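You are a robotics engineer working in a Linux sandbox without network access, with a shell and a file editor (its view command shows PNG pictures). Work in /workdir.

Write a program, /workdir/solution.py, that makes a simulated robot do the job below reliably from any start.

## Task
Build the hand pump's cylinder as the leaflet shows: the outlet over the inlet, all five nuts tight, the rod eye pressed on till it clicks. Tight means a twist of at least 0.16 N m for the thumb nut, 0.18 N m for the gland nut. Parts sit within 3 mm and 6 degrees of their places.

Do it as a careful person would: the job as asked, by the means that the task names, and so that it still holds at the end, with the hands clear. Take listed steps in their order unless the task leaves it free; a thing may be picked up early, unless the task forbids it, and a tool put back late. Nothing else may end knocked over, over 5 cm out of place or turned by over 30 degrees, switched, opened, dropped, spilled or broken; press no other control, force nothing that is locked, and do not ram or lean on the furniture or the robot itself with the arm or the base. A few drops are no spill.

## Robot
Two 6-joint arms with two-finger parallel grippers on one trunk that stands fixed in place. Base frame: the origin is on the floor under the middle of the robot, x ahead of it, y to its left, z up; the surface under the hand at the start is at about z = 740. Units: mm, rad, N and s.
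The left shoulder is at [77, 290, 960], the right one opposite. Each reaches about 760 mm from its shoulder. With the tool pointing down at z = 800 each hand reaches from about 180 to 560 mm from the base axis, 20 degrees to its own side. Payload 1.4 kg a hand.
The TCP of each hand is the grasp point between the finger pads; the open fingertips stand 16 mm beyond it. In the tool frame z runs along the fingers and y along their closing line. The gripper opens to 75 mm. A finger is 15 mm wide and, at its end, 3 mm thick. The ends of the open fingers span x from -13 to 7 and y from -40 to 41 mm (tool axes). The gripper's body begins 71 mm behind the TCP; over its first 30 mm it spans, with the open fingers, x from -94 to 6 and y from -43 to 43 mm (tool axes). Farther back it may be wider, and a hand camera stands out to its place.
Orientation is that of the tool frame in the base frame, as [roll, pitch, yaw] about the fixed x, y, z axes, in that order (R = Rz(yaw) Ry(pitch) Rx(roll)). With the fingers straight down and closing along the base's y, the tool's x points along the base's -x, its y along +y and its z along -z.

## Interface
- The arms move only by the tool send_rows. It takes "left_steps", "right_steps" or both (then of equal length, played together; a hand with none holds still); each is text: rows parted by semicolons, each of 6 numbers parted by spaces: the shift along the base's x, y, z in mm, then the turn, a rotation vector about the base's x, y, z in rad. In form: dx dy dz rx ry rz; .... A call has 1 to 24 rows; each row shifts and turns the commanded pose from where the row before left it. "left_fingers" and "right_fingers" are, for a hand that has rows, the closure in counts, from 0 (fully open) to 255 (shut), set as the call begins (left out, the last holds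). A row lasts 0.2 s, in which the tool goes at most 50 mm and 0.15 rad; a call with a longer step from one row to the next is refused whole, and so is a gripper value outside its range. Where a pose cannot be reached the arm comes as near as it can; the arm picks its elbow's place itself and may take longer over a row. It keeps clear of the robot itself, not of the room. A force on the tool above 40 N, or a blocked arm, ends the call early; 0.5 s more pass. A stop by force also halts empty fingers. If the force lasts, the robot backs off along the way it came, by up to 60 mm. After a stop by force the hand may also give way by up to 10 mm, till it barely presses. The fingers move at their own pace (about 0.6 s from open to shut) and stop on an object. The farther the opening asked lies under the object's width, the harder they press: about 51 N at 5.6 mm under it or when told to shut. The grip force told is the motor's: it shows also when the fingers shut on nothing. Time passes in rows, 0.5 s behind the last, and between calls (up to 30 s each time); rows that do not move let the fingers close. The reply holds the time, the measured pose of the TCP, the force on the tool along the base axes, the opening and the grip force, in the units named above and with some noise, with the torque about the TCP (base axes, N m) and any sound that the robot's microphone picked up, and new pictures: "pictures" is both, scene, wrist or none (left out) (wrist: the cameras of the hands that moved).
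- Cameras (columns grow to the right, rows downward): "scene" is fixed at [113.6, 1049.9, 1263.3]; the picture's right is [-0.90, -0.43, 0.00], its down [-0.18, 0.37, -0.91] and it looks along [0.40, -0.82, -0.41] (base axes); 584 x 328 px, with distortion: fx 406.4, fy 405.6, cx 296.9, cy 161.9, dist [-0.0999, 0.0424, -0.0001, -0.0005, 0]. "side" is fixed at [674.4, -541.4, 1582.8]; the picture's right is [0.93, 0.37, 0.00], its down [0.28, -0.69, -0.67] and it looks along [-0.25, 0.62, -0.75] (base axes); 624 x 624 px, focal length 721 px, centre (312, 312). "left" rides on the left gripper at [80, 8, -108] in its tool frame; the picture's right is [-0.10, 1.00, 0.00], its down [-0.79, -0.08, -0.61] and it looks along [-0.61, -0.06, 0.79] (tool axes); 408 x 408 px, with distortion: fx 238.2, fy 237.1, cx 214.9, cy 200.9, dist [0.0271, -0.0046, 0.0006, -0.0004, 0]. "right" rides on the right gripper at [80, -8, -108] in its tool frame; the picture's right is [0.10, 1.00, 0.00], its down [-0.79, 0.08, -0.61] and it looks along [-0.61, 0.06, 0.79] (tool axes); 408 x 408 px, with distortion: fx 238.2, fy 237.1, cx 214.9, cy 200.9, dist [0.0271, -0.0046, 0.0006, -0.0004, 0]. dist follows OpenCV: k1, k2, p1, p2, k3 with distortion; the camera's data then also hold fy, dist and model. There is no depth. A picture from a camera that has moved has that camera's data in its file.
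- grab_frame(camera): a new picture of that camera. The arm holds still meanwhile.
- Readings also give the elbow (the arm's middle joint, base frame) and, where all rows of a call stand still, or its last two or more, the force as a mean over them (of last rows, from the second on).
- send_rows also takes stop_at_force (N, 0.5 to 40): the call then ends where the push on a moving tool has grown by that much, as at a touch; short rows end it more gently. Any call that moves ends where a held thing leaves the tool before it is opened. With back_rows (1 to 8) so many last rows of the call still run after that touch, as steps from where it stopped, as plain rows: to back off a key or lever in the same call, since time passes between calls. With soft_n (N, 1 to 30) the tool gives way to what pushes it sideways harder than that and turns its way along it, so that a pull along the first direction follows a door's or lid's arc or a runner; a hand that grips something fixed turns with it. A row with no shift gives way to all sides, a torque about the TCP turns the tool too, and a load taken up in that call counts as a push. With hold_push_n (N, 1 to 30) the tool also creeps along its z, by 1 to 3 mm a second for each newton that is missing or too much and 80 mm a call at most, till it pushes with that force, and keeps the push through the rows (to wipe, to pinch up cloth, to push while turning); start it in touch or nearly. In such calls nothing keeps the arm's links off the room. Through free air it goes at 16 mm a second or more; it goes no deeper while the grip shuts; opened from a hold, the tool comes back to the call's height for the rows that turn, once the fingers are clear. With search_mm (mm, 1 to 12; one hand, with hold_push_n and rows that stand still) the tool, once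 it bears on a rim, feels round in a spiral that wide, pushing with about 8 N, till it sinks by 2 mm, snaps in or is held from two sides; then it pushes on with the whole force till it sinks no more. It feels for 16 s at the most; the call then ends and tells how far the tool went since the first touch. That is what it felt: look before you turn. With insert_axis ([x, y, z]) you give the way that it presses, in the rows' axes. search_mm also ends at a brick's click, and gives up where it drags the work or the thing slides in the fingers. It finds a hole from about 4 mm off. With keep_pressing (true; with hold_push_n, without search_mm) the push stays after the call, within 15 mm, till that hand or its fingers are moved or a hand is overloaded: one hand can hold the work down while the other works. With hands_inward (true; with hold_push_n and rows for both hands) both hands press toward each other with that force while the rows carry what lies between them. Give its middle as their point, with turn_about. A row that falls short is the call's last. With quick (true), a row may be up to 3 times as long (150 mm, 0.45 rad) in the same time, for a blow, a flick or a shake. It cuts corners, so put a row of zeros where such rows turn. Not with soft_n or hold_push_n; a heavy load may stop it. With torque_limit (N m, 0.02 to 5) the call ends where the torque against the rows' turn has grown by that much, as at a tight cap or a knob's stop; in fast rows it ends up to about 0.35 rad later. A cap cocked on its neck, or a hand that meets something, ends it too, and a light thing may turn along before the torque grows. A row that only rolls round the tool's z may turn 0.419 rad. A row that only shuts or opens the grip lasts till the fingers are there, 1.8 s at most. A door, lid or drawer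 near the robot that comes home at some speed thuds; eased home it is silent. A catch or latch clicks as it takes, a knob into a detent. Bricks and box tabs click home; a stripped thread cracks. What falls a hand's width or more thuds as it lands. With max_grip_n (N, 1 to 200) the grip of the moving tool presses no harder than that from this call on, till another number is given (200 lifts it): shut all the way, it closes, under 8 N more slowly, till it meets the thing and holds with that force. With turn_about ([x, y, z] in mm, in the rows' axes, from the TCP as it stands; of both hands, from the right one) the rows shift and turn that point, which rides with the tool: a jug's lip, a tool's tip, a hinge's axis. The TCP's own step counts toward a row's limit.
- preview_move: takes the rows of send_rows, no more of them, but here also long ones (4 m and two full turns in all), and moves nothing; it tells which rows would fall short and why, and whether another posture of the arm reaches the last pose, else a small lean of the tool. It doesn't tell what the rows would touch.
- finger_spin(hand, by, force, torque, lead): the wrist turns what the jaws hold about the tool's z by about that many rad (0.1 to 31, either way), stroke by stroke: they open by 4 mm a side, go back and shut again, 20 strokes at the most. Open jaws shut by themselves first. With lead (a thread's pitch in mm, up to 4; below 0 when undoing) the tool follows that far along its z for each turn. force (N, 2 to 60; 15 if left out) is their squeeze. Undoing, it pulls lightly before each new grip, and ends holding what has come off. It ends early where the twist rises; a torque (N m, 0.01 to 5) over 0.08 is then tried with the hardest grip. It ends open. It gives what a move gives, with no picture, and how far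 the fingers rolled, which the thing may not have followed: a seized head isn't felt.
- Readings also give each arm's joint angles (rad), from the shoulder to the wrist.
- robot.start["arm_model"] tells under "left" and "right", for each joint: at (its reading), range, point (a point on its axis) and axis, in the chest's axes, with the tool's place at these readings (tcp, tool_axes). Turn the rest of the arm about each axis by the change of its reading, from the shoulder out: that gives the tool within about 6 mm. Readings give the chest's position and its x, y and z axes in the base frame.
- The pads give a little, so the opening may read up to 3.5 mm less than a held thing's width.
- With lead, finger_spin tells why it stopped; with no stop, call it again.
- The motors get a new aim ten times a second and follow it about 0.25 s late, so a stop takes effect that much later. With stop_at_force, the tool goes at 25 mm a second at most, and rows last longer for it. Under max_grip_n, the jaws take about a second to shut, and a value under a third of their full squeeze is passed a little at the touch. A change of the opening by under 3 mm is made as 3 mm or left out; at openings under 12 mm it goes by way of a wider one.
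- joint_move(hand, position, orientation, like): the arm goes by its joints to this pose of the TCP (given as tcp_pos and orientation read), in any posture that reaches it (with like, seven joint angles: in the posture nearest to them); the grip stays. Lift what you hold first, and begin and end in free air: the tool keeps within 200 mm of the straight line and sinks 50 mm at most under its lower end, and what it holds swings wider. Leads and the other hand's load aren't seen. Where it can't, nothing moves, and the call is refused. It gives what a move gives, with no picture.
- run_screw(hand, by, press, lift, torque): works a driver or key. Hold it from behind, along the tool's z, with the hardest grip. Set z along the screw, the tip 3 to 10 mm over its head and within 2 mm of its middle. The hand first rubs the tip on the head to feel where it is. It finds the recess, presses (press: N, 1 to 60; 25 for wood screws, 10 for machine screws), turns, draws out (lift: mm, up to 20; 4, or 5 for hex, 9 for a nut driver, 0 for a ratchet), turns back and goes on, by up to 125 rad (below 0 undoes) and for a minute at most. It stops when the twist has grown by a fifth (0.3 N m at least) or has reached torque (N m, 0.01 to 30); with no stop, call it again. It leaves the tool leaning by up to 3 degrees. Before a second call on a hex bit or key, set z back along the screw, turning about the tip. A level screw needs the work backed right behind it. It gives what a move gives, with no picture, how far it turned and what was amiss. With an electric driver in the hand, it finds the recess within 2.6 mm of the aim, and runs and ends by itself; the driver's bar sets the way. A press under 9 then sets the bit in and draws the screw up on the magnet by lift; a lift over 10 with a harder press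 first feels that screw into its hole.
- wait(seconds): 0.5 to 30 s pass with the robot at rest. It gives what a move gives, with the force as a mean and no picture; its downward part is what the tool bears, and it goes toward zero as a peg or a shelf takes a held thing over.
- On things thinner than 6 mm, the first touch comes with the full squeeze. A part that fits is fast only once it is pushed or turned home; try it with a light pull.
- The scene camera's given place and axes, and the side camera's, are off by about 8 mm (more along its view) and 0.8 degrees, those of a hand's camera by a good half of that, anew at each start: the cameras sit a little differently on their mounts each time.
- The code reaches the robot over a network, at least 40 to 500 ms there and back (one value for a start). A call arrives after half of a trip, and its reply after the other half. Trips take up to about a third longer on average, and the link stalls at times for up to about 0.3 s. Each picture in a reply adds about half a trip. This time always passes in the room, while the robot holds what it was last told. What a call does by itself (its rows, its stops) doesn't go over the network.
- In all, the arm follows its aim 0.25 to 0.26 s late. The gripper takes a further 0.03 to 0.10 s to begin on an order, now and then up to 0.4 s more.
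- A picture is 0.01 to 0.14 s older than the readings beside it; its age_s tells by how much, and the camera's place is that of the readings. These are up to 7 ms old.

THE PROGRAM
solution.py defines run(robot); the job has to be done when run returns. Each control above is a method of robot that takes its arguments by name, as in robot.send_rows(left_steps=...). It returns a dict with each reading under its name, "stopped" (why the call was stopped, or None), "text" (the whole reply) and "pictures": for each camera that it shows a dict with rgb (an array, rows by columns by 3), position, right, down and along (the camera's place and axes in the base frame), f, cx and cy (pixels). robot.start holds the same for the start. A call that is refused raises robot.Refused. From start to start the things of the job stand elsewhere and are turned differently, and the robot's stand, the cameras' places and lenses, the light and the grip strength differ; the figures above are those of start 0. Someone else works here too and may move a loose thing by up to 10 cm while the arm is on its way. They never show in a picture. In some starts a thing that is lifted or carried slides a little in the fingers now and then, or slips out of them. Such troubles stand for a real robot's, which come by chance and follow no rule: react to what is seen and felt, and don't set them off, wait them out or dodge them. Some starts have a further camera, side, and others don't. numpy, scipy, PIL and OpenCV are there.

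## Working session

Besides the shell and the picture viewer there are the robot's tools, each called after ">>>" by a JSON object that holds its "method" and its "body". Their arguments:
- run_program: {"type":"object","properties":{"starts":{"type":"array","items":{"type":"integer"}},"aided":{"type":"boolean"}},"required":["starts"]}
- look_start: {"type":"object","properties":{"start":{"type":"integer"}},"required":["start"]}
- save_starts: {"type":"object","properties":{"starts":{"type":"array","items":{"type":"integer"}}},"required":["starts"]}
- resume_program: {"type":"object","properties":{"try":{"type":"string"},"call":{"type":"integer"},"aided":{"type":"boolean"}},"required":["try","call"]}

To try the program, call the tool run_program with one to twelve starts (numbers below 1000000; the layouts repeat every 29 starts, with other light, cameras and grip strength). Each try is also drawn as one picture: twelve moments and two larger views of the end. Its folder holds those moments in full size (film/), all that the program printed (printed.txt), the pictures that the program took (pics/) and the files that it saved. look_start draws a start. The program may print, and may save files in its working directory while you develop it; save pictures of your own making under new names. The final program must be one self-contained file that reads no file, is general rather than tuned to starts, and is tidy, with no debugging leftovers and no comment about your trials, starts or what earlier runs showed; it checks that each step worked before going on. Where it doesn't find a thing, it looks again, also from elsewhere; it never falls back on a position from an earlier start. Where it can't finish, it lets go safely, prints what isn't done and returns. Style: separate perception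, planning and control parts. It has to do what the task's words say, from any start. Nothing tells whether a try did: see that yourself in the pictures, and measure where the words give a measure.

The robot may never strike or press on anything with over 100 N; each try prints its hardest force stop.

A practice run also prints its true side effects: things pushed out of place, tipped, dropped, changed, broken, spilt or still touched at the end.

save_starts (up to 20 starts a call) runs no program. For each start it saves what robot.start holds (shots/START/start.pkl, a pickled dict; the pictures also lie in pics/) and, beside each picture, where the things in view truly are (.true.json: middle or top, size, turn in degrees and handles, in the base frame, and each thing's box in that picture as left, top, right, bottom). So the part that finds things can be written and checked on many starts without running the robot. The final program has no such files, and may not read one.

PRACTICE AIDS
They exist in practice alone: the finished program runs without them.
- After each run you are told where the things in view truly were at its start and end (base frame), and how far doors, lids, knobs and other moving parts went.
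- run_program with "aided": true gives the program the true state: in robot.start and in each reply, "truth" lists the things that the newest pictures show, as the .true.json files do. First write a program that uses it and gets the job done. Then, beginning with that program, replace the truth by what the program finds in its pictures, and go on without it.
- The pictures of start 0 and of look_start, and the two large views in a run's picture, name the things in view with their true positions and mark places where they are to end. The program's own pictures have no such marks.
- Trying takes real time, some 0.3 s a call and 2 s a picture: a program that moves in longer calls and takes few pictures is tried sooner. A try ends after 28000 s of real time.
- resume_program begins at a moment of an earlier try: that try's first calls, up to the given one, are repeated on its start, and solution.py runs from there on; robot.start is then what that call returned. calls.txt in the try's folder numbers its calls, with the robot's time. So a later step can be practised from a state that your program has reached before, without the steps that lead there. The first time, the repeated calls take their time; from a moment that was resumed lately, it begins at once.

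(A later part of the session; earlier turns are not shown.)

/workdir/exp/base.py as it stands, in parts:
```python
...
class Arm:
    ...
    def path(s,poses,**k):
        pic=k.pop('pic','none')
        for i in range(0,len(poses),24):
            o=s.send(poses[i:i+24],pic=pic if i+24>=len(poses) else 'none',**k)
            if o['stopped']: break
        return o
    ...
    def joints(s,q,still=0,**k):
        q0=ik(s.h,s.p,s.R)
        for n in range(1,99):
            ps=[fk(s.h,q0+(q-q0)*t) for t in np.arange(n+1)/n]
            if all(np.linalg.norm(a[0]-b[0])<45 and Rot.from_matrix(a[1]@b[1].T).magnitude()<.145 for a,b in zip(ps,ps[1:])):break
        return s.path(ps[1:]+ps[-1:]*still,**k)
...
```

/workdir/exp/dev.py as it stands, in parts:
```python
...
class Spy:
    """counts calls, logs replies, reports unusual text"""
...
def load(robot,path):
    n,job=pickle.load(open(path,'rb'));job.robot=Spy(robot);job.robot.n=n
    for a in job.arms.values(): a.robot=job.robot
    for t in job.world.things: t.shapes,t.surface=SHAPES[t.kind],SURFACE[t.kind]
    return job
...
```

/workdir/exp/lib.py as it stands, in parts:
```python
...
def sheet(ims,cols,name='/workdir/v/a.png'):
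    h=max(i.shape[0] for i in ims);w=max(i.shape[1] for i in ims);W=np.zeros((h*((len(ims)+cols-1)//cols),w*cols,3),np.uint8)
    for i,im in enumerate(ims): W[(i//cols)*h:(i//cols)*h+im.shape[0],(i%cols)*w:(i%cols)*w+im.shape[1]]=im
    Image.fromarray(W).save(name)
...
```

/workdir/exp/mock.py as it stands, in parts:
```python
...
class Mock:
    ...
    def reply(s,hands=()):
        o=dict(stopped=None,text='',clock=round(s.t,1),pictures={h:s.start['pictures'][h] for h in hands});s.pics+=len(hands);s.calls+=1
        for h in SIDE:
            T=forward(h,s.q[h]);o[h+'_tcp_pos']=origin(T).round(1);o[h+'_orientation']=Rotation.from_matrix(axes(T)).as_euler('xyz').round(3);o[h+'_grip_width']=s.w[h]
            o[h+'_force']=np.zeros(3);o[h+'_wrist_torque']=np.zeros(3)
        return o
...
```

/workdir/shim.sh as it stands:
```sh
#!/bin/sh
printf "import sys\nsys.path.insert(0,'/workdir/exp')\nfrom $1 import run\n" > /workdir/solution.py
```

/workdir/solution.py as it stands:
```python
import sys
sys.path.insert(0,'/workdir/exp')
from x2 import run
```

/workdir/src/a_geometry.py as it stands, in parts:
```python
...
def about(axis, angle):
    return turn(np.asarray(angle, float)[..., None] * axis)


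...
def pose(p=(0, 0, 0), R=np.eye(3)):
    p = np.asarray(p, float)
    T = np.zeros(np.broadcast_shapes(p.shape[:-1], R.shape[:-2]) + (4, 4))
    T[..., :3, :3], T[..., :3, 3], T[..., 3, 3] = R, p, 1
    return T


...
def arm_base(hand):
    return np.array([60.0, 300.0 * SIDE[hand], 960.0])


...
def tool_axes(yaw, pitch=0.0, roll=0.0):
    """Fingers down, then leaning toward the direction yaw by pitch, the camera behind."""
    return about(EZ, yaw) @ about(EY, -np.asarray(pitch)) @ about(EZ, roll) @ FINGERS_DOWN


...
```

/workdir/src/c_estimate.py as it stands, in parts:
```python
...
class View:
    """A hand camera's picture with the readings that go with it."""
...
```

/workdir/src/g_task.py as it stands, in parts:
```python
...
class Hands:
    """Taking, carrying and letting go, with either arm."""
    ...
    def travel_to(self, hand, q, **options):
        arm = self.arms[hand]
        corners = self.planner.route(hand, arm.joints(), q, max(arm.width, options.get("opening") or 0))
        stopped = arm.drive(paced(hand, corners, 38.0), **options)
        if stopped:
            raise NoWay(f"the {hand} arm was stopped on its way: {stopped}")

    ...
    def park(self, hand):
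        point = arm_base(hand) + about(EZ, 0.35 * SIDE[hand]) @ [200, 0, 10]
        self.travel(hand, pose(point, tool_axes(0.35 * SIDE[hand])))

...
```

View /workdir/v/a.png

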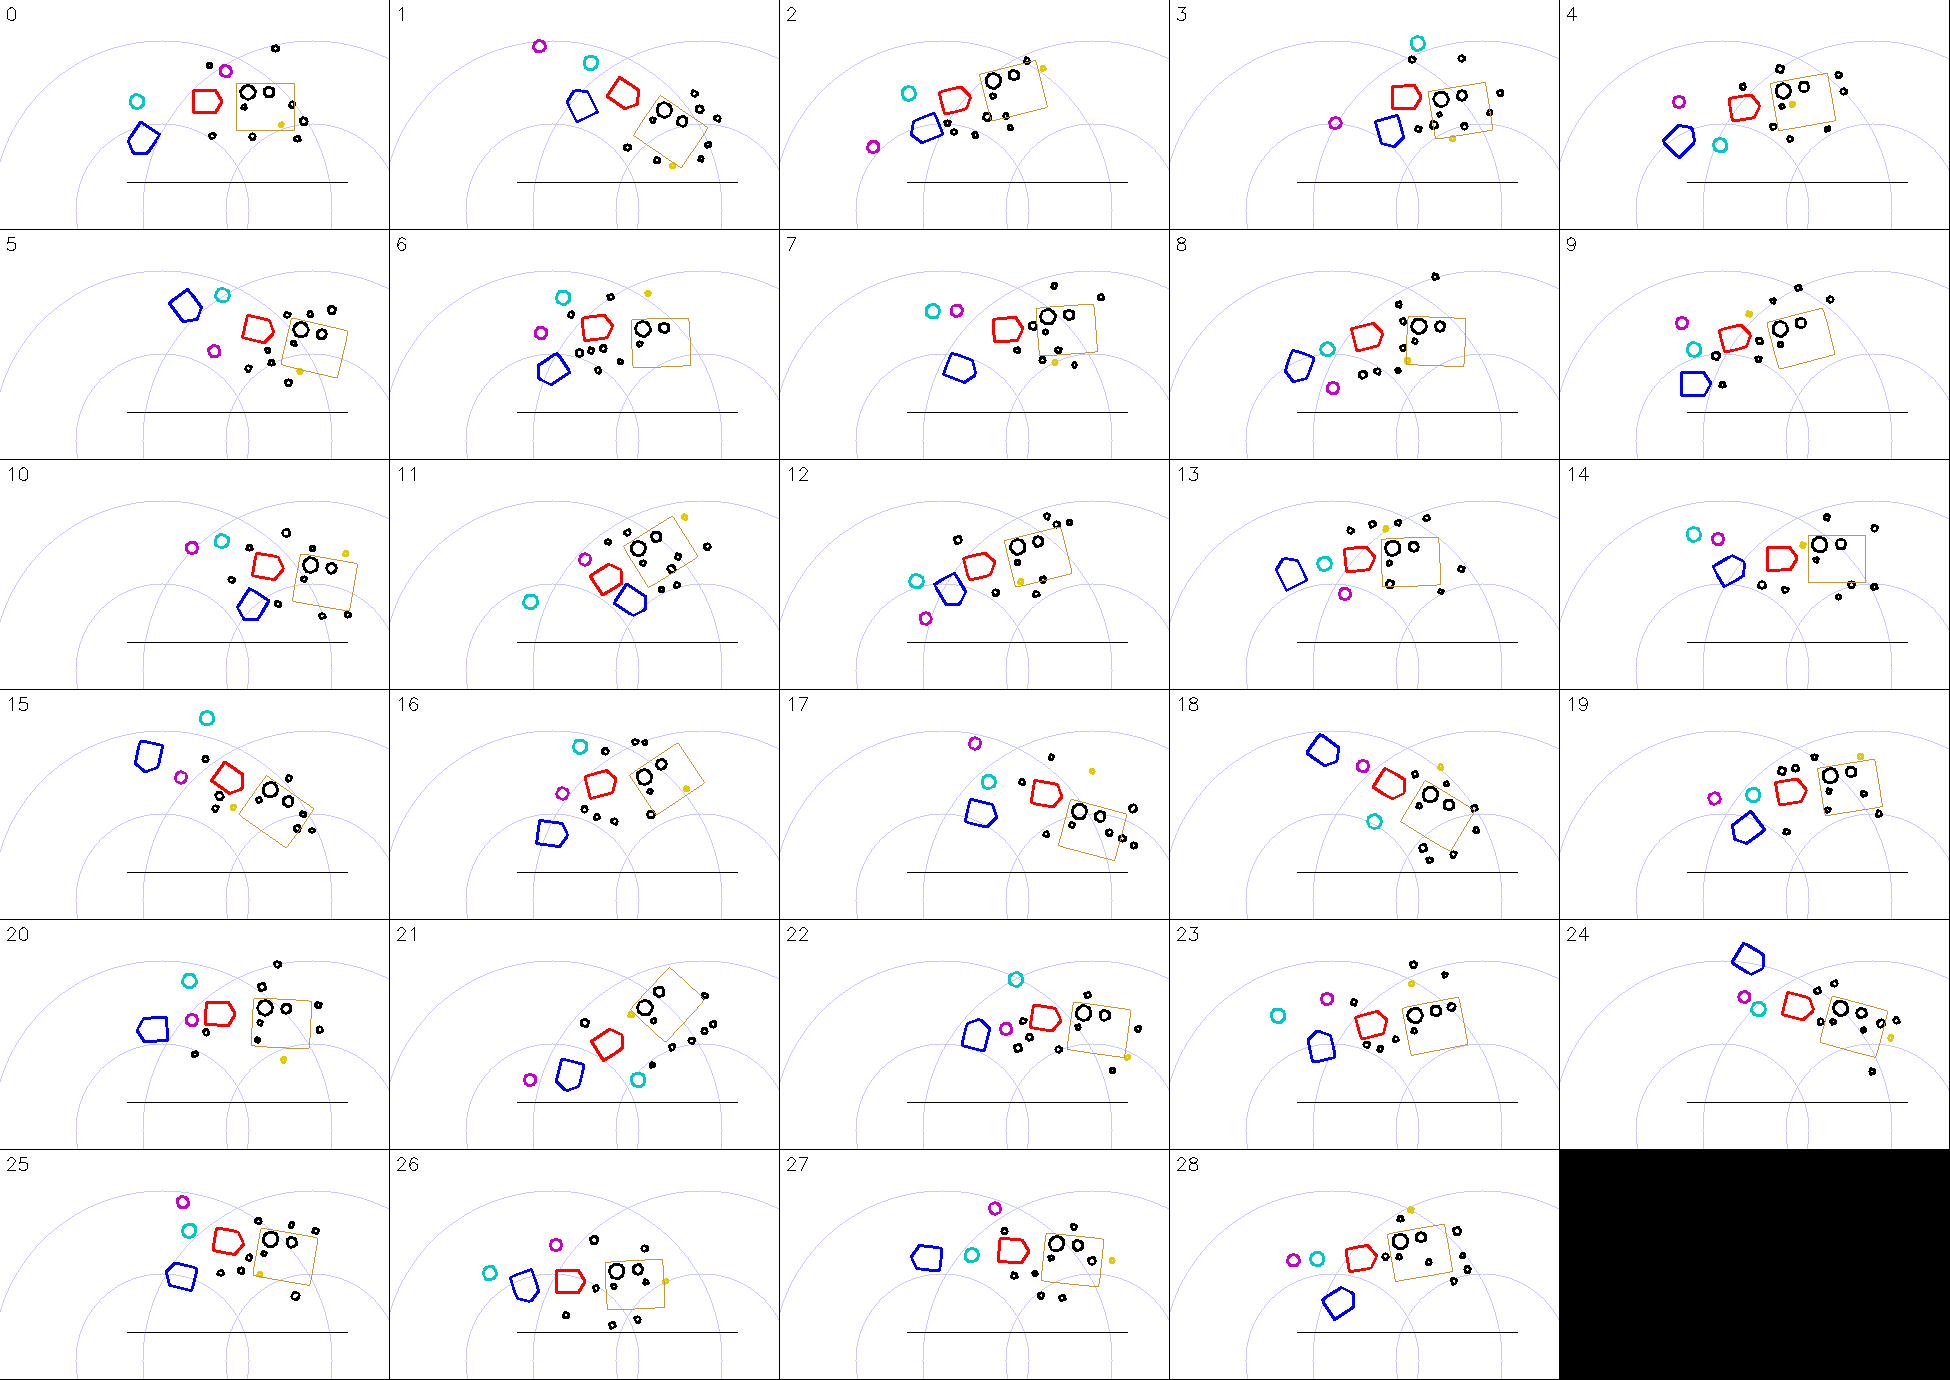

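```bash
cd /workdir; cat > exp/x3.py <<'EOF'
from dev import *
POSES=[(-0.95,290,975,-0.25,0,0),(-0.95,330,985,0.3,0,0),(-0.55,300,970,-0.05,-1.0,0.15),(-0.35,320,985,0.3,0,0),(-0.3,260,970,-0.3,0.2,-0.25),(0.0,270,975,-0.05,1.0,0),(0.25,260,985,0.25,0,0),
 (-0.3,430,970,0.3,0.3,0),(-0.65,450,970,0.3,0,0),(-0.95,440,970,0.3,-0.2,0)]
def run(robot):
    spy=Spy(robot);job=Hands(spy);W=job.world;log=[];truth={}
    def keep(a):
        log.append((a.hand,{k:v for k,v in a.reply['pictures'][a.hand].items()},a.view.reading))
        for t in a.reply.get('truth') or []: truth[t['name'],tuple(np.round(np.array(t['centre'])/4))]=t
    for h in SIDE: keep(job.arms[h])
    job.park('right')
    for h in SIDE:
        a=job.arms[h];s=SIDE[h]
        for hd,r,z,pitch,roll,lean in POSES:
            p=arm_base(h)*[1,1,0]+about(EZ,hd*s)@[r,0,z];q=job.planner.joints(h,pose(p,about(about(EZ,hd*s)@EX,lean*s)@tool_axes(hd*s,pitch,roll*s)))
            q=np.clip(q,JOINT_LOW+.04,JOINT_HIGH-.04)
            job.travel_to(h,q,look=True);keep(a)
        job.park(h)
    pickle.dump(([(h,p,tuple(r)) for h,p,r in log],list(truth.values())),open('survey.pkl','wb'))
    print([(t['centre'],t['yaw'],t['size']) for t in truth.values() if 'leaf' in t['name']])
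EOF
./shim.sh x3; cd /tmp && python3 /workdir/exp/mock.py x3 0; df -h /workdir | tail -1
```

```text
[]
robot time 67.8 calls 23 pics 20 cpu 0.38349199295043945
/dev/vda        252G  2.0G   80G   3% /
```

>>> {"method": "run_program", "body": {"starts": [0,1,2,3,5,8,11,12,14,15,17,18], "aided": true}}

```text
start 0: the program ran to its end; ended at 69 s after 23 calls; force stops 0; side effects: none; picture: runs/029_start0/film.png
truly, at the start (base frame, mm): valve ball middle [638.0, 112.0, 749.0], turned -70.0 degrees; barrel seal middle [531.0, -42.0, 762.0], turned 0.0 degrees; clear barrel middle [494.0, 402.0, 797.0], turned -146.0 degrees; pump piston middle [616.0, 47.0, 821.0], turned -174.0 degrees; valve disc middle [532.0, -127.0, 762.0], turned 0.0 degrees; cylinder head middle [338.0, 382.0, 757.0], turned 146.0 degrees; gland seal middle [471.0, -27.0, 762.0], turned 0.0 degrees; rubber buffer middle [706.0, -151.0, 745.0], turned 75.0 degrees; thumb nut middle [353.0, -60.0, 747.0], turned -4.0 degrees; thumb nut middle [345.0, -239.0, 747.0], turned -176.0 degrees; thumb nut middle [482.0, -219.0, 759.0], turned 160.0 degrees; thumb nut middle [357.0, 100.0, 747.0], turned -175.0 degrees; gland nut middle [415.0, -265.0, 748.0], turned 58.0 degrees; rod eye middle [401.0, -175.0, 761.0], turned 140.0 degrees; cylinder foot middle [494.0, 121.0, 824.0], turned -90.0 degrees; parts board middle [472.0, -112.0, 752.0], turned -90.0 degrees
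truly, at the end (base frame, mm): valve ball middle [638.0, 112.0, 749.0], turned -70.0 degrees; barrel seal middle [531.0, -42.0, 762.0], turned 0.0 degrees; clear barrel middle [494.0, 402.0, 797.0], turned -146.0 degrees; pump piston middle [616.0, 47.0, 821.0], turned -174.0 degrees; valve disc middle [532.0, -127.0, 762.0], turned 0.0 degrees; cylinder head middle [338.0, 382.0, 757.0], turned 146.0 degrees; gland seal middle [471.0, -27.0, 762.0], turned 0.0 degrees; rubber buffer middle [706.0, -151.0, 745.0], turned 75.0 degrees; thumb nut middle [353.0, -60.0, 747.0], turned -4.0 degrees; thumb nut middle [345.0, -239.0, 747.0], turned -176.0 degrees; thumb nut middle [482.0, -219.0, 759.0], turned 160.0 degrees; thumb nut middle [357.0, 100.0, 747.0], turned -175.0 degrees; gland nut middle [415.0, -265.0, 748.0], turned 58.0 degrees; rod eye middle [401.0, -175.0, 761.0], turned 140.0 degrees; cylinder foot middle [494.0, 121.0, 824.0], turned -90.0 degrees; parts board middle [472.0, -112.0, 752.0], turned -90.0 degrees
[]

start 1: the program ran to its end; ended at 66 s after 23 calls; force stops 0; side effects: none; picture: runs/029_start1/film.png
truly, at the start (base frame, mm): valve ball middle [265.0, -294.0, 749.0], turned 142.0 degrees; barrel seal middle [460.0, -147.0, 762.0], turned -34.0 degrees; clear barrel middle [649.0, 147.0, 797.0], turned -151.0 degrees; pump piston middle [715.0, 352.0, 821.0], turned 44.0 degrees; valve disc middle [414.0, -219.0, 762.0], turned -34.0 degrees; cylinder head middle [484.0, 187.0, 757.0], turned 26.0 degrees; gland seal middle [419.0, -101.0, 762.0], turned -34.0 degrees; rubber buffer middle [310.0, 1.0, 745.0], turned -111.0 degrees; thumb nut middle [321.0, -322.0, 747.0], turned -63.0 degrees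; thumb nut middle [426.0, -360.0, 747.0], turned -167.0 degrees; thumb nut middle [526.0, -268.0, 747.0], turned -68.0 degrees; thumb nut middle [259.0, -118.0, 747.0], turned 68.0 degrees; gland nut middle [463.0, -289.0, 748.0], turned 33.0 degrees; rod eye middle [237.0, -180.0, 749.0], turned -42.0 degrees; parts board middle [373.0, -173.0, 752.0], turned -124.0 degrees; cylinder foot middle [520.0, 9.0, 824.0], turned -124.0 degrees
truly, at the end (base frame, mm): valve ball middle [265.0, -294.0, 749.0], turned 142.0 degrees; barrel seal middle [460.0, -147.0, 762.0], turned -34.0 degrees; clear barrel middle [649.0, 147.0, 797.0], turned -151.0 degrees; pump piston middle [715.0, 352.0, 821.0], turned 44.0 degrees; valve disc middle [414.0, -219.0, 762.0], turned -34.0 degrees; cylinder head middle [484.0, 187.0, 757.0], turned 26.0 degrees; gland seal middle [419.0, -101.0, 762.0], turned -34.0 degrees; rubber buffer middle [310.0, 1.0, 745.0], turned -111.0 degrees; thumb nut middle [321.0, -322.0, 747.0], turned -63.0 degrees; thumb nut middle [426.0, -360.0, 747.0], turned -167.0 degrees; thumb nut middle [526.0, -268.0, 747.0], turned -68.0 degrees; thumb nut middle [259.0, -118.0, 747.0], turned 68.0 degrees; gland nut middle [463.0, -289.0, 748.0], turned 33.0 degrees; rod eye middle [237.0, -180.0, 749.0], turned -42.0 degrees; parts board middle [373.0, -173.0, 752.0], turned -124.0 degrees
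[]

start 2: the program ran to its end; ended at 67 s after 23 calls; force stops 0; side effects: none; picture: runs/029_start2/film.png
truly, at the start (base frame, mm): valve ball middle [389.0, 28.0, 749.0], turned -73.0 degrees; barrel seal middle [576.0, 97.0, 762.0], turned 14.0 degrees; clear barrel middle [526.0, 435.0, 797.0], turned 45.0 degrees; pump piston middle [312.0, 577.0, 821.0], turned 157.0 degrees; valve disc middle [599.0, 15.0, 762.0], turned 14.0 degrees; cylinder head middle [384.0, 369.0, 757.0], turned 112.0 degrees; gland seal middle [515.0, 98.0, 762.0], turned 14.0 degrees; rubber buffer middle [372.0, 254.0, 745.0], turned 19.0 degrees; thumb nut middle [658.0, -38.0, 751.0], turned -120.0 degrees; thumb nut middle [407.0, 280.0, 747.0], turned -78.0 degrees; thumb nut middle [360.0, 169.0, 747.0], turned -33.0 degrees; thumb nut middle [436.0, 47.0, 759.0], turned -131.0 degrees; gland nut middle [433.0, 121.0, 755.0], turned -155.0 degrees; rod eye middle [625.0, -103.0, 749.0], turned -74.0 degrees; cylinder foot middle [501.0, 246.0, 824.0], turned -76.0 degrees; parts board middle [537.0, 16.0, 752.0], turned -76.0 degrees
truly, at the end (base frame, mm): valve ball middle [389.0, 28.0, 749.0], turned -73.0 degrees; barrel seal middle [576.0, 97.0, 762.0], turned 14.0 degrees; clear barrel middle [526.0, 435.0, 797.0], turned 45.0 degrees; pump piston middle [312.0, 577.0, 821.0], turned 157.0 degrees; valve disc middle [599.0, 15.0, 762.0], turned 14.0 degrees; cylinder head middle [384.0, 369.0, 757.0], turned 112.0 degrees; gland seal middle [515.0, 98.0, 762.0], turned 14.0 degrees; rubber buffer middle [372.0, 254.0, 745.0], turned 19.0 degrees; thumb nut middle [658.0, -38.0, 751.0], turned -120.0 degrees; thumb nut middle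 [407.0, 280.0, 747.0], turned -78.0 degrees; thumb nut middle [360.0, 169.0, 747.0], turned -33.0 degrees; thumb nut middle [436.0, 47.0, 759.0], turned -131.0 degrees; gland nut middle [433.0, 121.0, 755.0], turned -155.0 degrees; rod eye middle [625.0, -103.0, 749.0], turned -74.0 degrees; cylinder foot middle [501.0, 246.0, 824.0], turned -76.0 degrees
[]

start 3: the program ran to its end; ended at 70 s after 23 calls; force stops 0; side effects: none; picture: runs/029_start3/film.png
truly, at the start (base frame, mm): valve ball middle [449.0, -328.0, 761.0], turned -60.0 degrees; barrel seal middle [503.0, -134.0, 762.0], turned 9.0 degrees; clear barrel middle [726.0, -41.0, 797.0], turned 16.0 degrees; pump piston middle [407.0, 288.0, 821.0], turned -148.0 degrees; valve disc middle [518.0, -217.0, 762.0], turned 9.0 degrees; cylinder head middle [370.0, 68.0, 757.0], turned -164.0 degrees; gland seal middle [442.0, -128.0, 762.0], turned 9.0 degrees; rubber buffer middle [661.0, -19.0, 745.0], turned -58.0 degrees; thumb nut middle [528.0, -371.0, 747.0], turned -139.0 degrees; thumb nut middle [395.0, -228.0, 759.0], turned 145.0 degrees; thumb nut middle [666.0, -216.0, 747.0], turned 10.0 degrees; thumb nut middle [384.0, -44.0, 747.0], turned -5.0 degrees; gland nut middle [399.0, -105.0, 760.0], turned -76.0 degrees; rod eye middle [345.0, -180.0, 749.0], turned -12.0 degrees; parts board middle [457.0, -212.0, 752.0], turned -81.0 degrees; cylinder foot middle [511.0, 4.0, 824.0], turned -89.0 degrees
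truly, at the end (base frame, mm): valve ball middle [449.0, -328.0, 761.0], turned -60.0 degrees; barrel seal middle [503.0, -134.0, 762.0], turned 9.0 degrees; clear barrel middle [726.0, -41.0, 797.0], turned 16.0 degrees; pump piston middle [407.0, 288.0, 821.0], turned -148.0 degrees; valve disc middle [518.0, -217.0, 762.0], turned 9.0 degrees; cylinder head middle [370.0, 68.0, 757.0], turned -164.0 degrees; gland seal middle [442.0, -128.0, 762.0], turned 9.0 degrees; rubber buffer middle [661.0, -19.0, 745.0], turned -58.0 degrees; thumb nut middle [528.0, -371.0, 747.0], turned -139.0 degrees; thumb nut middle [395.0, -228.0, 759.0], turned 145.0 degrees; thumb nut middle [666.0, -216.0, 747.0], turned 10.0 degrees; thumb nut middle [384.0, -44.0, 747.0], turned -5.0 degrees; gland nut middle [399.0, -105.0, 760.0], turned -76.0 degrees; rod eye middle [345.0, -180.0, 749.0], turned -12.0 degrees; parts board middle [457.0, -212.0, 752.0], turned -81.0 degrees
[([685.0, 323.0, 873.0], -83.0, [420.0, 193.0, 265.0])]

start 5: the program ran to its end; ended at 70 s after 23 calls; force stops 0; side effects: none; picture: runs/029_start5/film.png
truly, at the start (base frame, mm): valve ball middle [419.0, -120.0, 749.0], turned 61.0 degrees; barrel seal middle [501.0, -254.0, 762.0], turned -13.0 degrees; clear barrel middle [639.0, 60.0, 797.0], turned -27.0 degrees; pump piston middle [415.0, 93.0, 821.0], turned -85.0 degrees; valve disc middle [483.0, -337.0, 762.0], turned -13.0 degrees; cylinder head middle [589.0, 201.0, 757.0], turned -142.0 degrees; gland seal middle [446.0, -225.0, 762.0], turned -13.0 degrees; rubber buffer middle [289.0, -204.0, 745.0], turned 74.0 degrees; thumb nut middle [560.0, -199.0, 747.0], turned -45.0 degrees; thumb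 nut middle [563.0, -291.0, 747.0], turned 52.0 degrees; thumb nut middle [369.0, -136.0, 747.0], turned -136.0 degrees; thumb nut middle [346.0, -44.0, 747.0], turned -38.0 degrees; gland nut middle [579.0, -377.0, 748.0], turned 85.0 degrees; rod eye middle [333.0, -250.0, 755.0], turned -175.0 degrees; parts board middle [428.0, -308.0, 752.0], turned -103.0 degrees; cylinder foot middle [501.0, -87.0, 824.0], turned -103.0 degrees
truly, at the end (base frame, mm): valve ball middle [419.0, -120.0, 749.0], turned 61.0 degrees; barrel seal middle [501.0, -254.0, 762.0], turned -13.0 degrees; clear barrel middle [639.0, 60.0, 797.0], turned -27.0 degrees; pump piston middle [415.0, 93.0, 821.0], turned -85.0 degrees; valve disc middle [483.0, -337.0, 762.0], turned -13.0 degrees; cylinder head middle [589.0, 201.0, 757.0], turned -142.0 degrees; gland seal middle [446.0, -225.0, 762.0], turned -13.0 degrees; rubber buffer middle [289.0, -204.0, 745.0], turned 74.0 degrees; thumb nut middle [560.0, -199.0, 747.0], turned -45.0 degrees; thumb nut middle [563.0, -291.0, 747.0], turned 52.0 degrees; thumb nut middle [369.0, -136.0, 747.0], turned -136.0 degrees; thumb nut middle [346.0, -44.0, 747.0], turned -38.0 degrees; gland nut middle [579.0, -377.0, 748.0], turned 85.0 degrees; rod eye middle [333.0, -250.0, 755.0], turned -175.0 degrees; parts board middle [428.0, -308.0, 752.0], turned -103.0 degrees; cylinder foot middle [501.0, -87.0, 824.0], turned -103.0 degrees
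[]

start 8: the program ran to its end; ended at 68 s after 23 calls; force stops 0; side effects: none; picture: runs/029_start8/film.png
truly, at the start (base frame, mm): valve ball middle [338.0, 38.0, 749.0], turned 146.0 degrees; barrel seal middle [515.0, -46.0, 762.0], turned -2.0 degrees; clear barrel middle [423.0, 320.0, 797.0], turned 148.0 degrees; pump piston middle [267.0, 297.0, 821.0], turned -71.0 degrees; valve disc middle [514.0, -131.0, 762.0], turned -2.0 degrees; cylinder head middle [350.0, 436.0, 757.0], turned 160.0 degrees; gland seal middle [455.0, -29.0, 762.0], turned -2.0 degrees; rubber buffer middle [713.0, -111.0, 745.0], turned 78.0 degrees; thumb nut middle [428.0, 17.0, 747.0], turned -21.0 degrees; thumb nut middle [602.0, 35.0, 747.0], turned -10.0 degrees; thumb nut middle [334.0, 120.0, 747.0], turned 74.0 degrees; thumb nut middle [534.0, 17.0, 747.0], turned 137.0 degrees; gland nut middle [321.0, 178.0, 748.0], turned -31.0 degrees; rod eye middle [379.0, 1.0, 761.0], turned -21.0 degrees; cylinder foot middle [474.0, 157.0, 824.0], turned -76.0 degrees; parts board middle [454.0, -114.0, 752.0], turned -92.0 degrees
truly, at the end (base frame, mm): valve ball middle [338.0, 38.0, 749.0], turned 146.0 degrees; barrel seal middle [515.0, -46.0, 762.0], turned -2.0 degrees; clear barrel middle [423.0, 320.0, 797.0], turned 148.0 degrees; pump piston middle [267.0, 297.0, 821.0], turned -71.0 degrees; valve disc middle [514.0, -131.0, 762.0], turned -2.0 degrees; cylinder head middle [350.0, 436.0, 757.0], turned 160.0 degrees; gland seal middle [455.0, -29.0, 762.0], turned -2.0 degrees; rubber buffer middle [713.0, -111.0, 745.0], turned 78.0 degrees; thumb nut middle [428.0, 17.0, 747.0], turned -21.0 degrees; thumb nut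 middle [602.0, 35.0, 747.0], turned -10.0 degrees; thumb nut middle [334.0, 120.0, 747.0], turned 74.0 degrees; thumb nut middle [534.0, 17.0, 747.0], turned 137.0 degrees; gland nut middle [321.0, 178.0, 748.0], turned -31.0 degrees; rod eye middle [379.0, 1.0, 761.0], turned -21.0 degrees; cylinder foot middle [474.0, 157.0, 824.0], turned -76.0 degrees; parts board middle [454.0, -114.0, 752.0], turned -92.0 degrees
[]

start 11: the program ran to its end; ended at 69 s after 23 calls; force stops 0; side effects: none; picture: runs/029_start11/film.png
truly, at the start (base frame, mm): valve ball middle [382.0, -136.0, 749.0], turned 64.0 degrees; barrel seal middle [546.0, -43.0, 762.0], turned 32.0 degrees; clear barrel middle [333.0, 388.0, 797.0], turned 101.0 degrees; pump piston middle [502.0, 170.0, 821.0], turned -138.0 degrees; valve disc middle [592.0, -115.0, 762.0], turned 32.0 degrees; cylinder head middle [334.0, -20.0, 757.0], turned -123.0 degrees; gland seal middle [487.0, -62.0, 762.0], turned 32.0 degrees; rubber buffer middle [553.0, -319.0, 745.0], turned 173.0 degrees; thumb nut middle [514.0, -202.0, 759.0], turned -35.0 degrees; thumb nut middle [610.0, 0.0, 747.0], turned -91.0 degrees; thumb nut middle [399.0, -198.0, 747.0], turned -88.0 degrees; thumb nut middle [573.0, 78.0, 747.0], turned 141.0 degrees; gland nut middle [465.0, -176.0, 760.0], turned -131.0 degrees; rod eye middle [672.0, -228.0, 749.0], turned -139.0 degrees; cylinder foot middle [428.0, 75.0, 824.0], turned -58.0 degrees; parts board middle [533.0, -133.0, 752.0], turned -58.0 degrees
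truly, at the end (base frame, mm): valve ball middle [382.0, -136.0, 749.0], turned 64.0 degrees; barrel seal middle [546.0, -43.0, 762.0], turned 32.0 degrees; clear barrel middle [333.0, 388.0, 797.0], turned 101.0 degrees; pump piston middle [502.0, 170.0, 821.0], turned -138.0 degrees; valve disc middle [592.0, -115.0, 762.0], turned 32.0 degrees; cylinder head middle [334.0, -20.0, 757.0], turned -123.0 degrees; gland seal middle [487.0, -62.0, 762.0], turned 32.0 degrees; rubber buffer middle [553.0, -319.0, 745.0], turned 173.0 degrees; thumb nut middle [514.0, -202.0, 759.0], turned -35.0 degrees; thumb nut middle [610.0, 0.0, 747.0], turned -91.0 degrees; thumb nut middle [399.0, -198.0, 747.0], turned -88.0 degrees; thumb nut middle [573.0, 78.0, 747.0], turned 141.0 degrees; gland nut middle [465.0, -176.0, 760.0], turned -131.0 degrees; rod eye middle [672.0, -228.0, 749.0], turned -139.0 degrees; pump leaflet middle [595.0, 442.0, 873.0], turned -60.0 degrees; cylinder foot middle [428.0, 75.0, 824.0], turned -58.0 degrees
[([595.0, 442.0, 873.0], -60.0, [420.0, 193.0, 265.0])]

start 12: the program ran to its end; ended at 66 s after 23 calls; force stops 0; side effects: none; picture: runs/029_start12/film.png
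truly, at the start (base frame, mm): valve ball middle [649.0, -208.0, 749.0], turned -68.0 degrees; barrel seal middle [552.0, -1.0, 762.0], turned 14.0 degrees; clear barrel middle [415.0, 404.0, 797.0], turned -151.0 degrees; pump piston middle [266.0, 367.0, 821.0], turned -85.0 degrees; valve disc middle [574.0, -83.0, 762.0], turned 14.0 degrees; cylinder head middle [375.0, 263.0, 757.0], turned -149.0 degrees; gland seal middle [490.0, 0.0, 762.0], turned 14.0 degrees; rubber buffer middle [421.0, -102.0, 757.0], turned -73.0 degrees; thumb nut middle [642.0, -157.0, 750.0], turned 129.0 degrees; thumb nut middle [363.0, -75.0, 747.0], turned 111.0 degrees; thumb nut middle [675.0, -118.0, 747.0], turned -99.0 degrees; thumb nut middle [369.0, 88.0, 747.0], turned 6.0 degrees; gland nut middle [581.0, 238.0, 748.0], turned -49.0 degrees; rod eye middle [413.0, -12.0, 761.0], turned -58.0 degrees; parts board middle [512.0, -83.0, 752.0], turned -76.0 degrees; cylinder foot middle [477.0, 148.0, 824.0], turned -76.0 degrees
truly, at the end (base frame, mm): valve ball middle [649.0, -208.0, 749.0], turned -68.0 degrees; barrel seal middle [552.0, -1.0, 762.0], turned 14.0 degrees; clear barrel middle [415.0, 404.0, 797.0], turned -151.0 degrees; pump piston middle [266.0, 367.0, 821.0], turned -85.0 degrees; valve disc middle [574.0, -83.0, 762.0], turned 14.0 degrees; cylinder head middle [375.0, 263.0, 757.0], turned -149.0 degrees; gland seal middle [490.0, 0.0, 762.0], turned 14.0 degrees; rubber buffer middle [421.0, -102.0, 757.0], turned -73.0 degrees; thumb nut middle [642.0, -157.0, 750.0], turned 129.0 degrees; thumb nut middle [363.0, -75.0, 747.0], turned 111.0 degrees; thumb nut middle [675.0, -118.0, 747.0], turned -99.0 degrees; thumb nut middle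 [369.0, 88.0, 747.0], turned 6.0 degrees; gland nut middle [581.0, 238.0, 748.0], turned -49.0 degrees; rod eye middle [413.0, -12.0, 761.0], turned -58.0 degrees; cylinder foot middle [477.0, 148.0, 824.0], turned -76.0 degrees; parts board middle [512.0, -83.0, 752.0], turned -76.0 degrees
[]

start 14: the program ran to its end; ended at 64 s after 23 calls; force stops 0; side effects: none; picture: runs/029_start14/film.png
truly, at the start (base frame, mm): valve ball middle [351.0, -164.0, 749.0], turned 4.0 degrees; barrel seal middle [561.0, -89.0, 762.0], turned 0.0 degrees; clear barrel middle [602.0, 415.0, 797.0], turned 110.0 degrees; pump piston middle [583.0, 317.0, 821.0], turned 76.0 degrees; valve disc middle [563.0, -174.0, 762.0], turned 0.0 degrees; cylinder head middle [462.0, 265.0, 757.0], turned -60.0 degrees; gland seal middle [501.0, -74.0, 762.0], turned 0.0 degrees; rubber buffer middle [401.0, -216.0, 752.0], turned 71.0 degrees; thumb nut middle [627.0, -309.0, 747.0], turned 137.0 degrees; thumb nut middle [392.0, -308.0, 747.0], turned -91.0 degrees; thumb nut middle [381.0, 49.0, 747.0], turned 29.0 degrees; thumb nut middle [670.0, -118.0, 747.0], turned -139.0 degrees; gland nut middle [399.0, 142.0, 748.0], turned 46.0 degrees; rod eye middle [560.0, -22.0, 748.0], turned 140.0 degrees; cylinder foot middle [506.0, 63.0, 824.0], turned -88.0 degrees; parts board middle [503.0, -159.0, 752.0], turned -90.0 degrees
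truly, at the end (base frame, mm): valve ball middle [351.0, -164.0, 749.0], turned 4.0 degrees; barrel seal middle [561.0, -89.0, 762.0], turned 0.0 degrees; clear barrel middle [602.0, 415.0, 797.0], turned 110.0 degrees; pump piston middle [583.0, 317.0, 821.0], turned 76.0 degrees; valve disc middle [563.0, -174.0, 762.0], turned 0.0 degrees; cylinder head middle [462.0, 265.0, 757.0], turned -60.0 degrees; gland seal middle [501.0, -74.0, 762.0], turned 0.0 degrees; rubber buffer middle [401.0, -216.0, 752.0], turned 71.0 degrees; thumb nut middle [627.0, -309.0, 747.0], turned 137.0 degrees; thumb nut middle [392.0, -308.0, 747.0], turned -91.0 degrees; thumb nut middle [381.0, 49.0, 747.0], turned 29.0 degrees; thumb nut middle [670.0, -118.0, 747.0], turned -139.0 degrees; gland nut middle [399.0, 142.0, 748.0], turned 46.0 degrees; rod eye middle [560.0, -22.0, 748.0], turned 140.0 degrees; parts board middle [503.0, -159.0, 752.0], turned -90.0 degrees; cylinder foot middle [506.0, 63.0, 824.0], turned -88.0 degrees
[]

start 15: the program ran to its end; ended at 68 s after 23 calls; force stops 0; side effects: none; picture: runs/029_start15/film.png
truly, at the start (base frame, mm): valve ball middle [338.0, -298.0, 749.0], turned -25.0 degrees; barrel seal middle [501.0, -132.0, 762.0], turned -35.0 degrees; clear barrel middle [788.0, 122.0, 797.0], turned 110.0 degrees; pump piston middle [550.0, 226.0, 821.0], turned 150.0 degrees; valve disc middle [454.0, -203.0, 762.0], turned -35.0 degrees; cylinder head middle [630.0, 357.0, 757.0], turned 168.0 degrees; gland seal middle [460.0, -86.0, 762.0], turned -35.0 degrees; rubber buffer middle [347.0, -239.0, 757.0], turned 125.0 degrees; thumb nut middle [624.0, 128.0, 747.0], turned -60.0 degrees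; thumb nut middle [546.0, -205.0, 747.0], turned 144.0 degrees; thumb nut middle [426.0, 88.0, 747.0], turned -158.0 degrees; thumb nut middle [403.0, -262.0, 759.0], turned 82.0 degrees; gland nut middle [476.0, 72.0, 748.0], turned 149.0 degrees; rod eye middle [431.0, 17.0, 749.0], turned -52.0 degrees; parts board middle [413.0, -156.0, 752.0], turned -125.0 degrees; cylinder foot middle [541.0, 31.0, 824.0], turned -126.0 degrees
truly, at the end (base frame, mm): valve ball middle [338.0, -298.0, 749.0], turned -25.0 degrees; barrel seal middle [501.0, -132.0, 762.0], turned -35.0 degrees; clear barrel middle [788.0, 122.0, 797.0], turned 110.0 degrees; pump piston middle [550.0, 226.0, 821.0], turned 150.0 degrees; valve disc middle [454.0, -203.0, 762.0], turned -35.0 degrees; cylinder head middle [630.0, 357.0, 757.0], turned 168.0 degrees; gland seal middle [460.0, -86.0, 762.0], turned -35.0 degrees; rubber buffer middle [347.0, -239.0, 757.0], turned 125.0 degrees; thumb nut middle [624.0, 128.0, 747.0], turned -60.0 degrees; thumb nut middle [546.0, -205.0, 747.0], turned 144.0 degrees; thumb nut middle [426.0, 88.0, 747.0], turned -158.0 degrees; thumb nut middle [403.0, -262.0, 759.0], turned 82.0 degrees; gland nut middle [476.0, 72.0, 748.0], turned 149.0 degrees; rod eye middle [431.0, 17.0, 749.0], turned -52.0 degrees; parts board middle [413.0, -156.0, 752.0], turned -125.0 degrees
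[]

start 17: the program ran to its end; ended at 64 s after 23 calls; force stops 0; side effects: none; picture: runs/029_start17/film.png
truly, at the start (base frame, mm): valve ball middle [632.0, -135.0, 749.0], turned 161.0 degrees; barrel seal middle [414.0, -248.0, 762.0], turned -15.0 degrees; clear barrel middle [532.0, 115.0, 797.0], turned 128.0 degrees; pump piston middle [686.0, 170.0, 821.0], turned -101.0 degrees; valve disc middle [394.0, -331.0, 762.0], turned -15.0 degrees; cylinder head middle [404.0, 142.0, 757.0], turned -103.0 degrees; gland seal middle [360.0, -218.0, 762.0], turned -15.0 degrees; rubber buffer middle [306.0, -419.0, 752.0], turned -178.0 degrees; thumb nut middle [330.0, -367.0, 759.0], turned -43.0 degrees; thumb nut middle [532.0, -18.0, 747.0], turned -158.0 degrees; thumb nut middle [278.0, -466.0, 747.0], turned -151.0 degrees; thumb nut middle [323.0, -115.0, 747.0], turned -35.0 degrees; gland nut middle [426.0, -462.0, 748.0], turned -41.0 degrees; rod eye middle [575.0, -299.0, 749.0], turned 47.0 degrees; parts board middle [340.0, -301.0, 752.0], turned -105.0 degrees; cylinder foot middle [483.0, -119.0, 824.0], turned -100.0 degrees
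truly, at the end (base frame, mm): valve ball middle [632.0, -135.0, 749.0], turned 161.0 degrees; barrel seal middle [414.0, -248.0, 762.0], turned -15.0 degrees; clear barrel middle [532.0, 115.0, 797.0], turned 128.0 degrees; pump piston middle [686.0, 170.0, 821.0], turned -101.0 degrees; valve disc middle [394.0, -331.0, 762.0], turned -15.0 degrees; cylinder head middle [404.0, 142.0, 757.0], turned -103.0 degrees; gland seal middle [360.0, -218.0, 762.0], turned -15.0 degrees; rubber buffer middle [306.0, -419.0, 752.0], turned -178.0 degrees; thumb nut middle [330.0, -367.0, 759.0], turned -43.0 degrees; thumb nut middle [532.0, -18.0, 747.0], turned -158.0 degrees; thumb nut middle [278.0, -466.0, 747.0], turned -151.0 degrees; thumb nut middle [323.0, -115.0, 747.0], turned -35.0 degrees; gland nut middle [426.0, -462.0, 748.0], turned -41.0 degrees; rod eye middle [575.0, -299.0, 749.0], turned 47.0 degrees; parts board middle [340.0, -301.0, 752.0], turned -105.0 degrees; cylinder foot middle [483.0, -119.0, 824.0], turned -100.0 degrees
[]

start 18: the program ran to its end; ended at 66 s after 23 calls; force stops 0; side effects: none; picture: runs/029_start18/film.png
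truly, at the start (base frame, mm): valve ball middle [525.0, -157.0, 749.0], turned -167.0 degrees; barrel seal middle [481.0, -91.0, 762.0], turned -31.0 degrees; clear barrel middle [374.0, 132.0, 797.0], turned 89.0 degrees; pump piston middle [595.0, 178.0, 821.0], turned 21.0 degrees; valve disc middle [440.0, -165.0, 762.0], turned -31.0 degrees; cylinder head middle [652.0, 329.0, 757.0], turned -126.0 degrees; gland seal middle [437.0, -47.0, 762.0], turned -31.0 degrees; rubber buffer middle [427.0, -268.0, 752.0], turned -158.0 degrees; thumb nut middle [339.0, -275.0, 747.0], turned 128.0 degrees; thumb nut middle [219.0, -89.0, 747.0], turned 43.0 degrees; thumb nut middle [242.0, -184.0, 747.0], turned -156.0 degrees; thumb nut middle [563.0, -30.0, 747.0], turned 174.0 degrees; gland nut middle [267.0, -62.0, 748.0], turned -139.0 degrees; rod eye middle [592.0, -133.0, 749.0], turned -109.0 degrees; parts board middle [396.0, -121.0, 752.0], turned -121.0 degrees; cylinder foot middle [519.0, 64.0, 824.0], turned -121.0 degrees
truly, at the end (base frame, mm): valve ball middle [525.0, -157.0, 749.0], turned -167.0 degrees; barrel seal middle [481.0, -91.0, 762.0], turned -31.0 degrees; clear barrel middle [374.0, 132.0, 797.0], turned 89.0 degrees; pump piston middle [595.0, 178.0, 821.0], turned 21.0 degrees; valve disc middle [440.0, -165.0, 762.0], turned -31.0 degrees; cylinder head middle [652.0, 329.0, 757.0], turned -126.0 degrees; gland seal middle [437.0, -47.0, 762.0], turned -31.0 degrees; rubber buffer middle [427.0, -268.0, 752.0], turned -158.0 degrees; thumb nut middle [339.0, -275.0, 747.0], turned 128.0 degrees; thumb nut middle [219.0, -89.0, 747.0], turned 43.0 degrees; thumb nut middle [242.0, -184.0, 747.0], turned -156.0 degrees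; thumb nut middle [563.0, -30.0, 747.0], turned 174.0 degrees; gland nut middle [267.0, -62.0, 748.0], turned -139.0 degrees; rod eye middle [592.0, -133.0, 749.0], turned -109.0 degrees; parts board middle [396.0, -121.0, 752.0], turned -121.0 degrees
[]
```

```bash
cd /workdir; cat > exp/sv.py <<'EOF'
from lib import *
STARTS=[0,1,2,3,5,8,11,12,14,15,17,18]
def survey(s):
    log,truth=pickle.load(open(sorted(glob.glob(f'/workdir/runs/*_start{s}/survey.pkl'))[0],'rb'))
    return [View(h,p,Reading(*r)) for h,p,r in log],truth
EOF
python3 -c "
import sys;sys.path.insert(0,'exp')
from sv import *
V,t=survey(11);V2,t=survey(15)
sheet([V[i].rgb for i in (2,3,4,5,6,7,8,9,10,11)]+[V2[i].rgb for i in (5,8,10,14,20)],5)"
```

```text
(no output)
```

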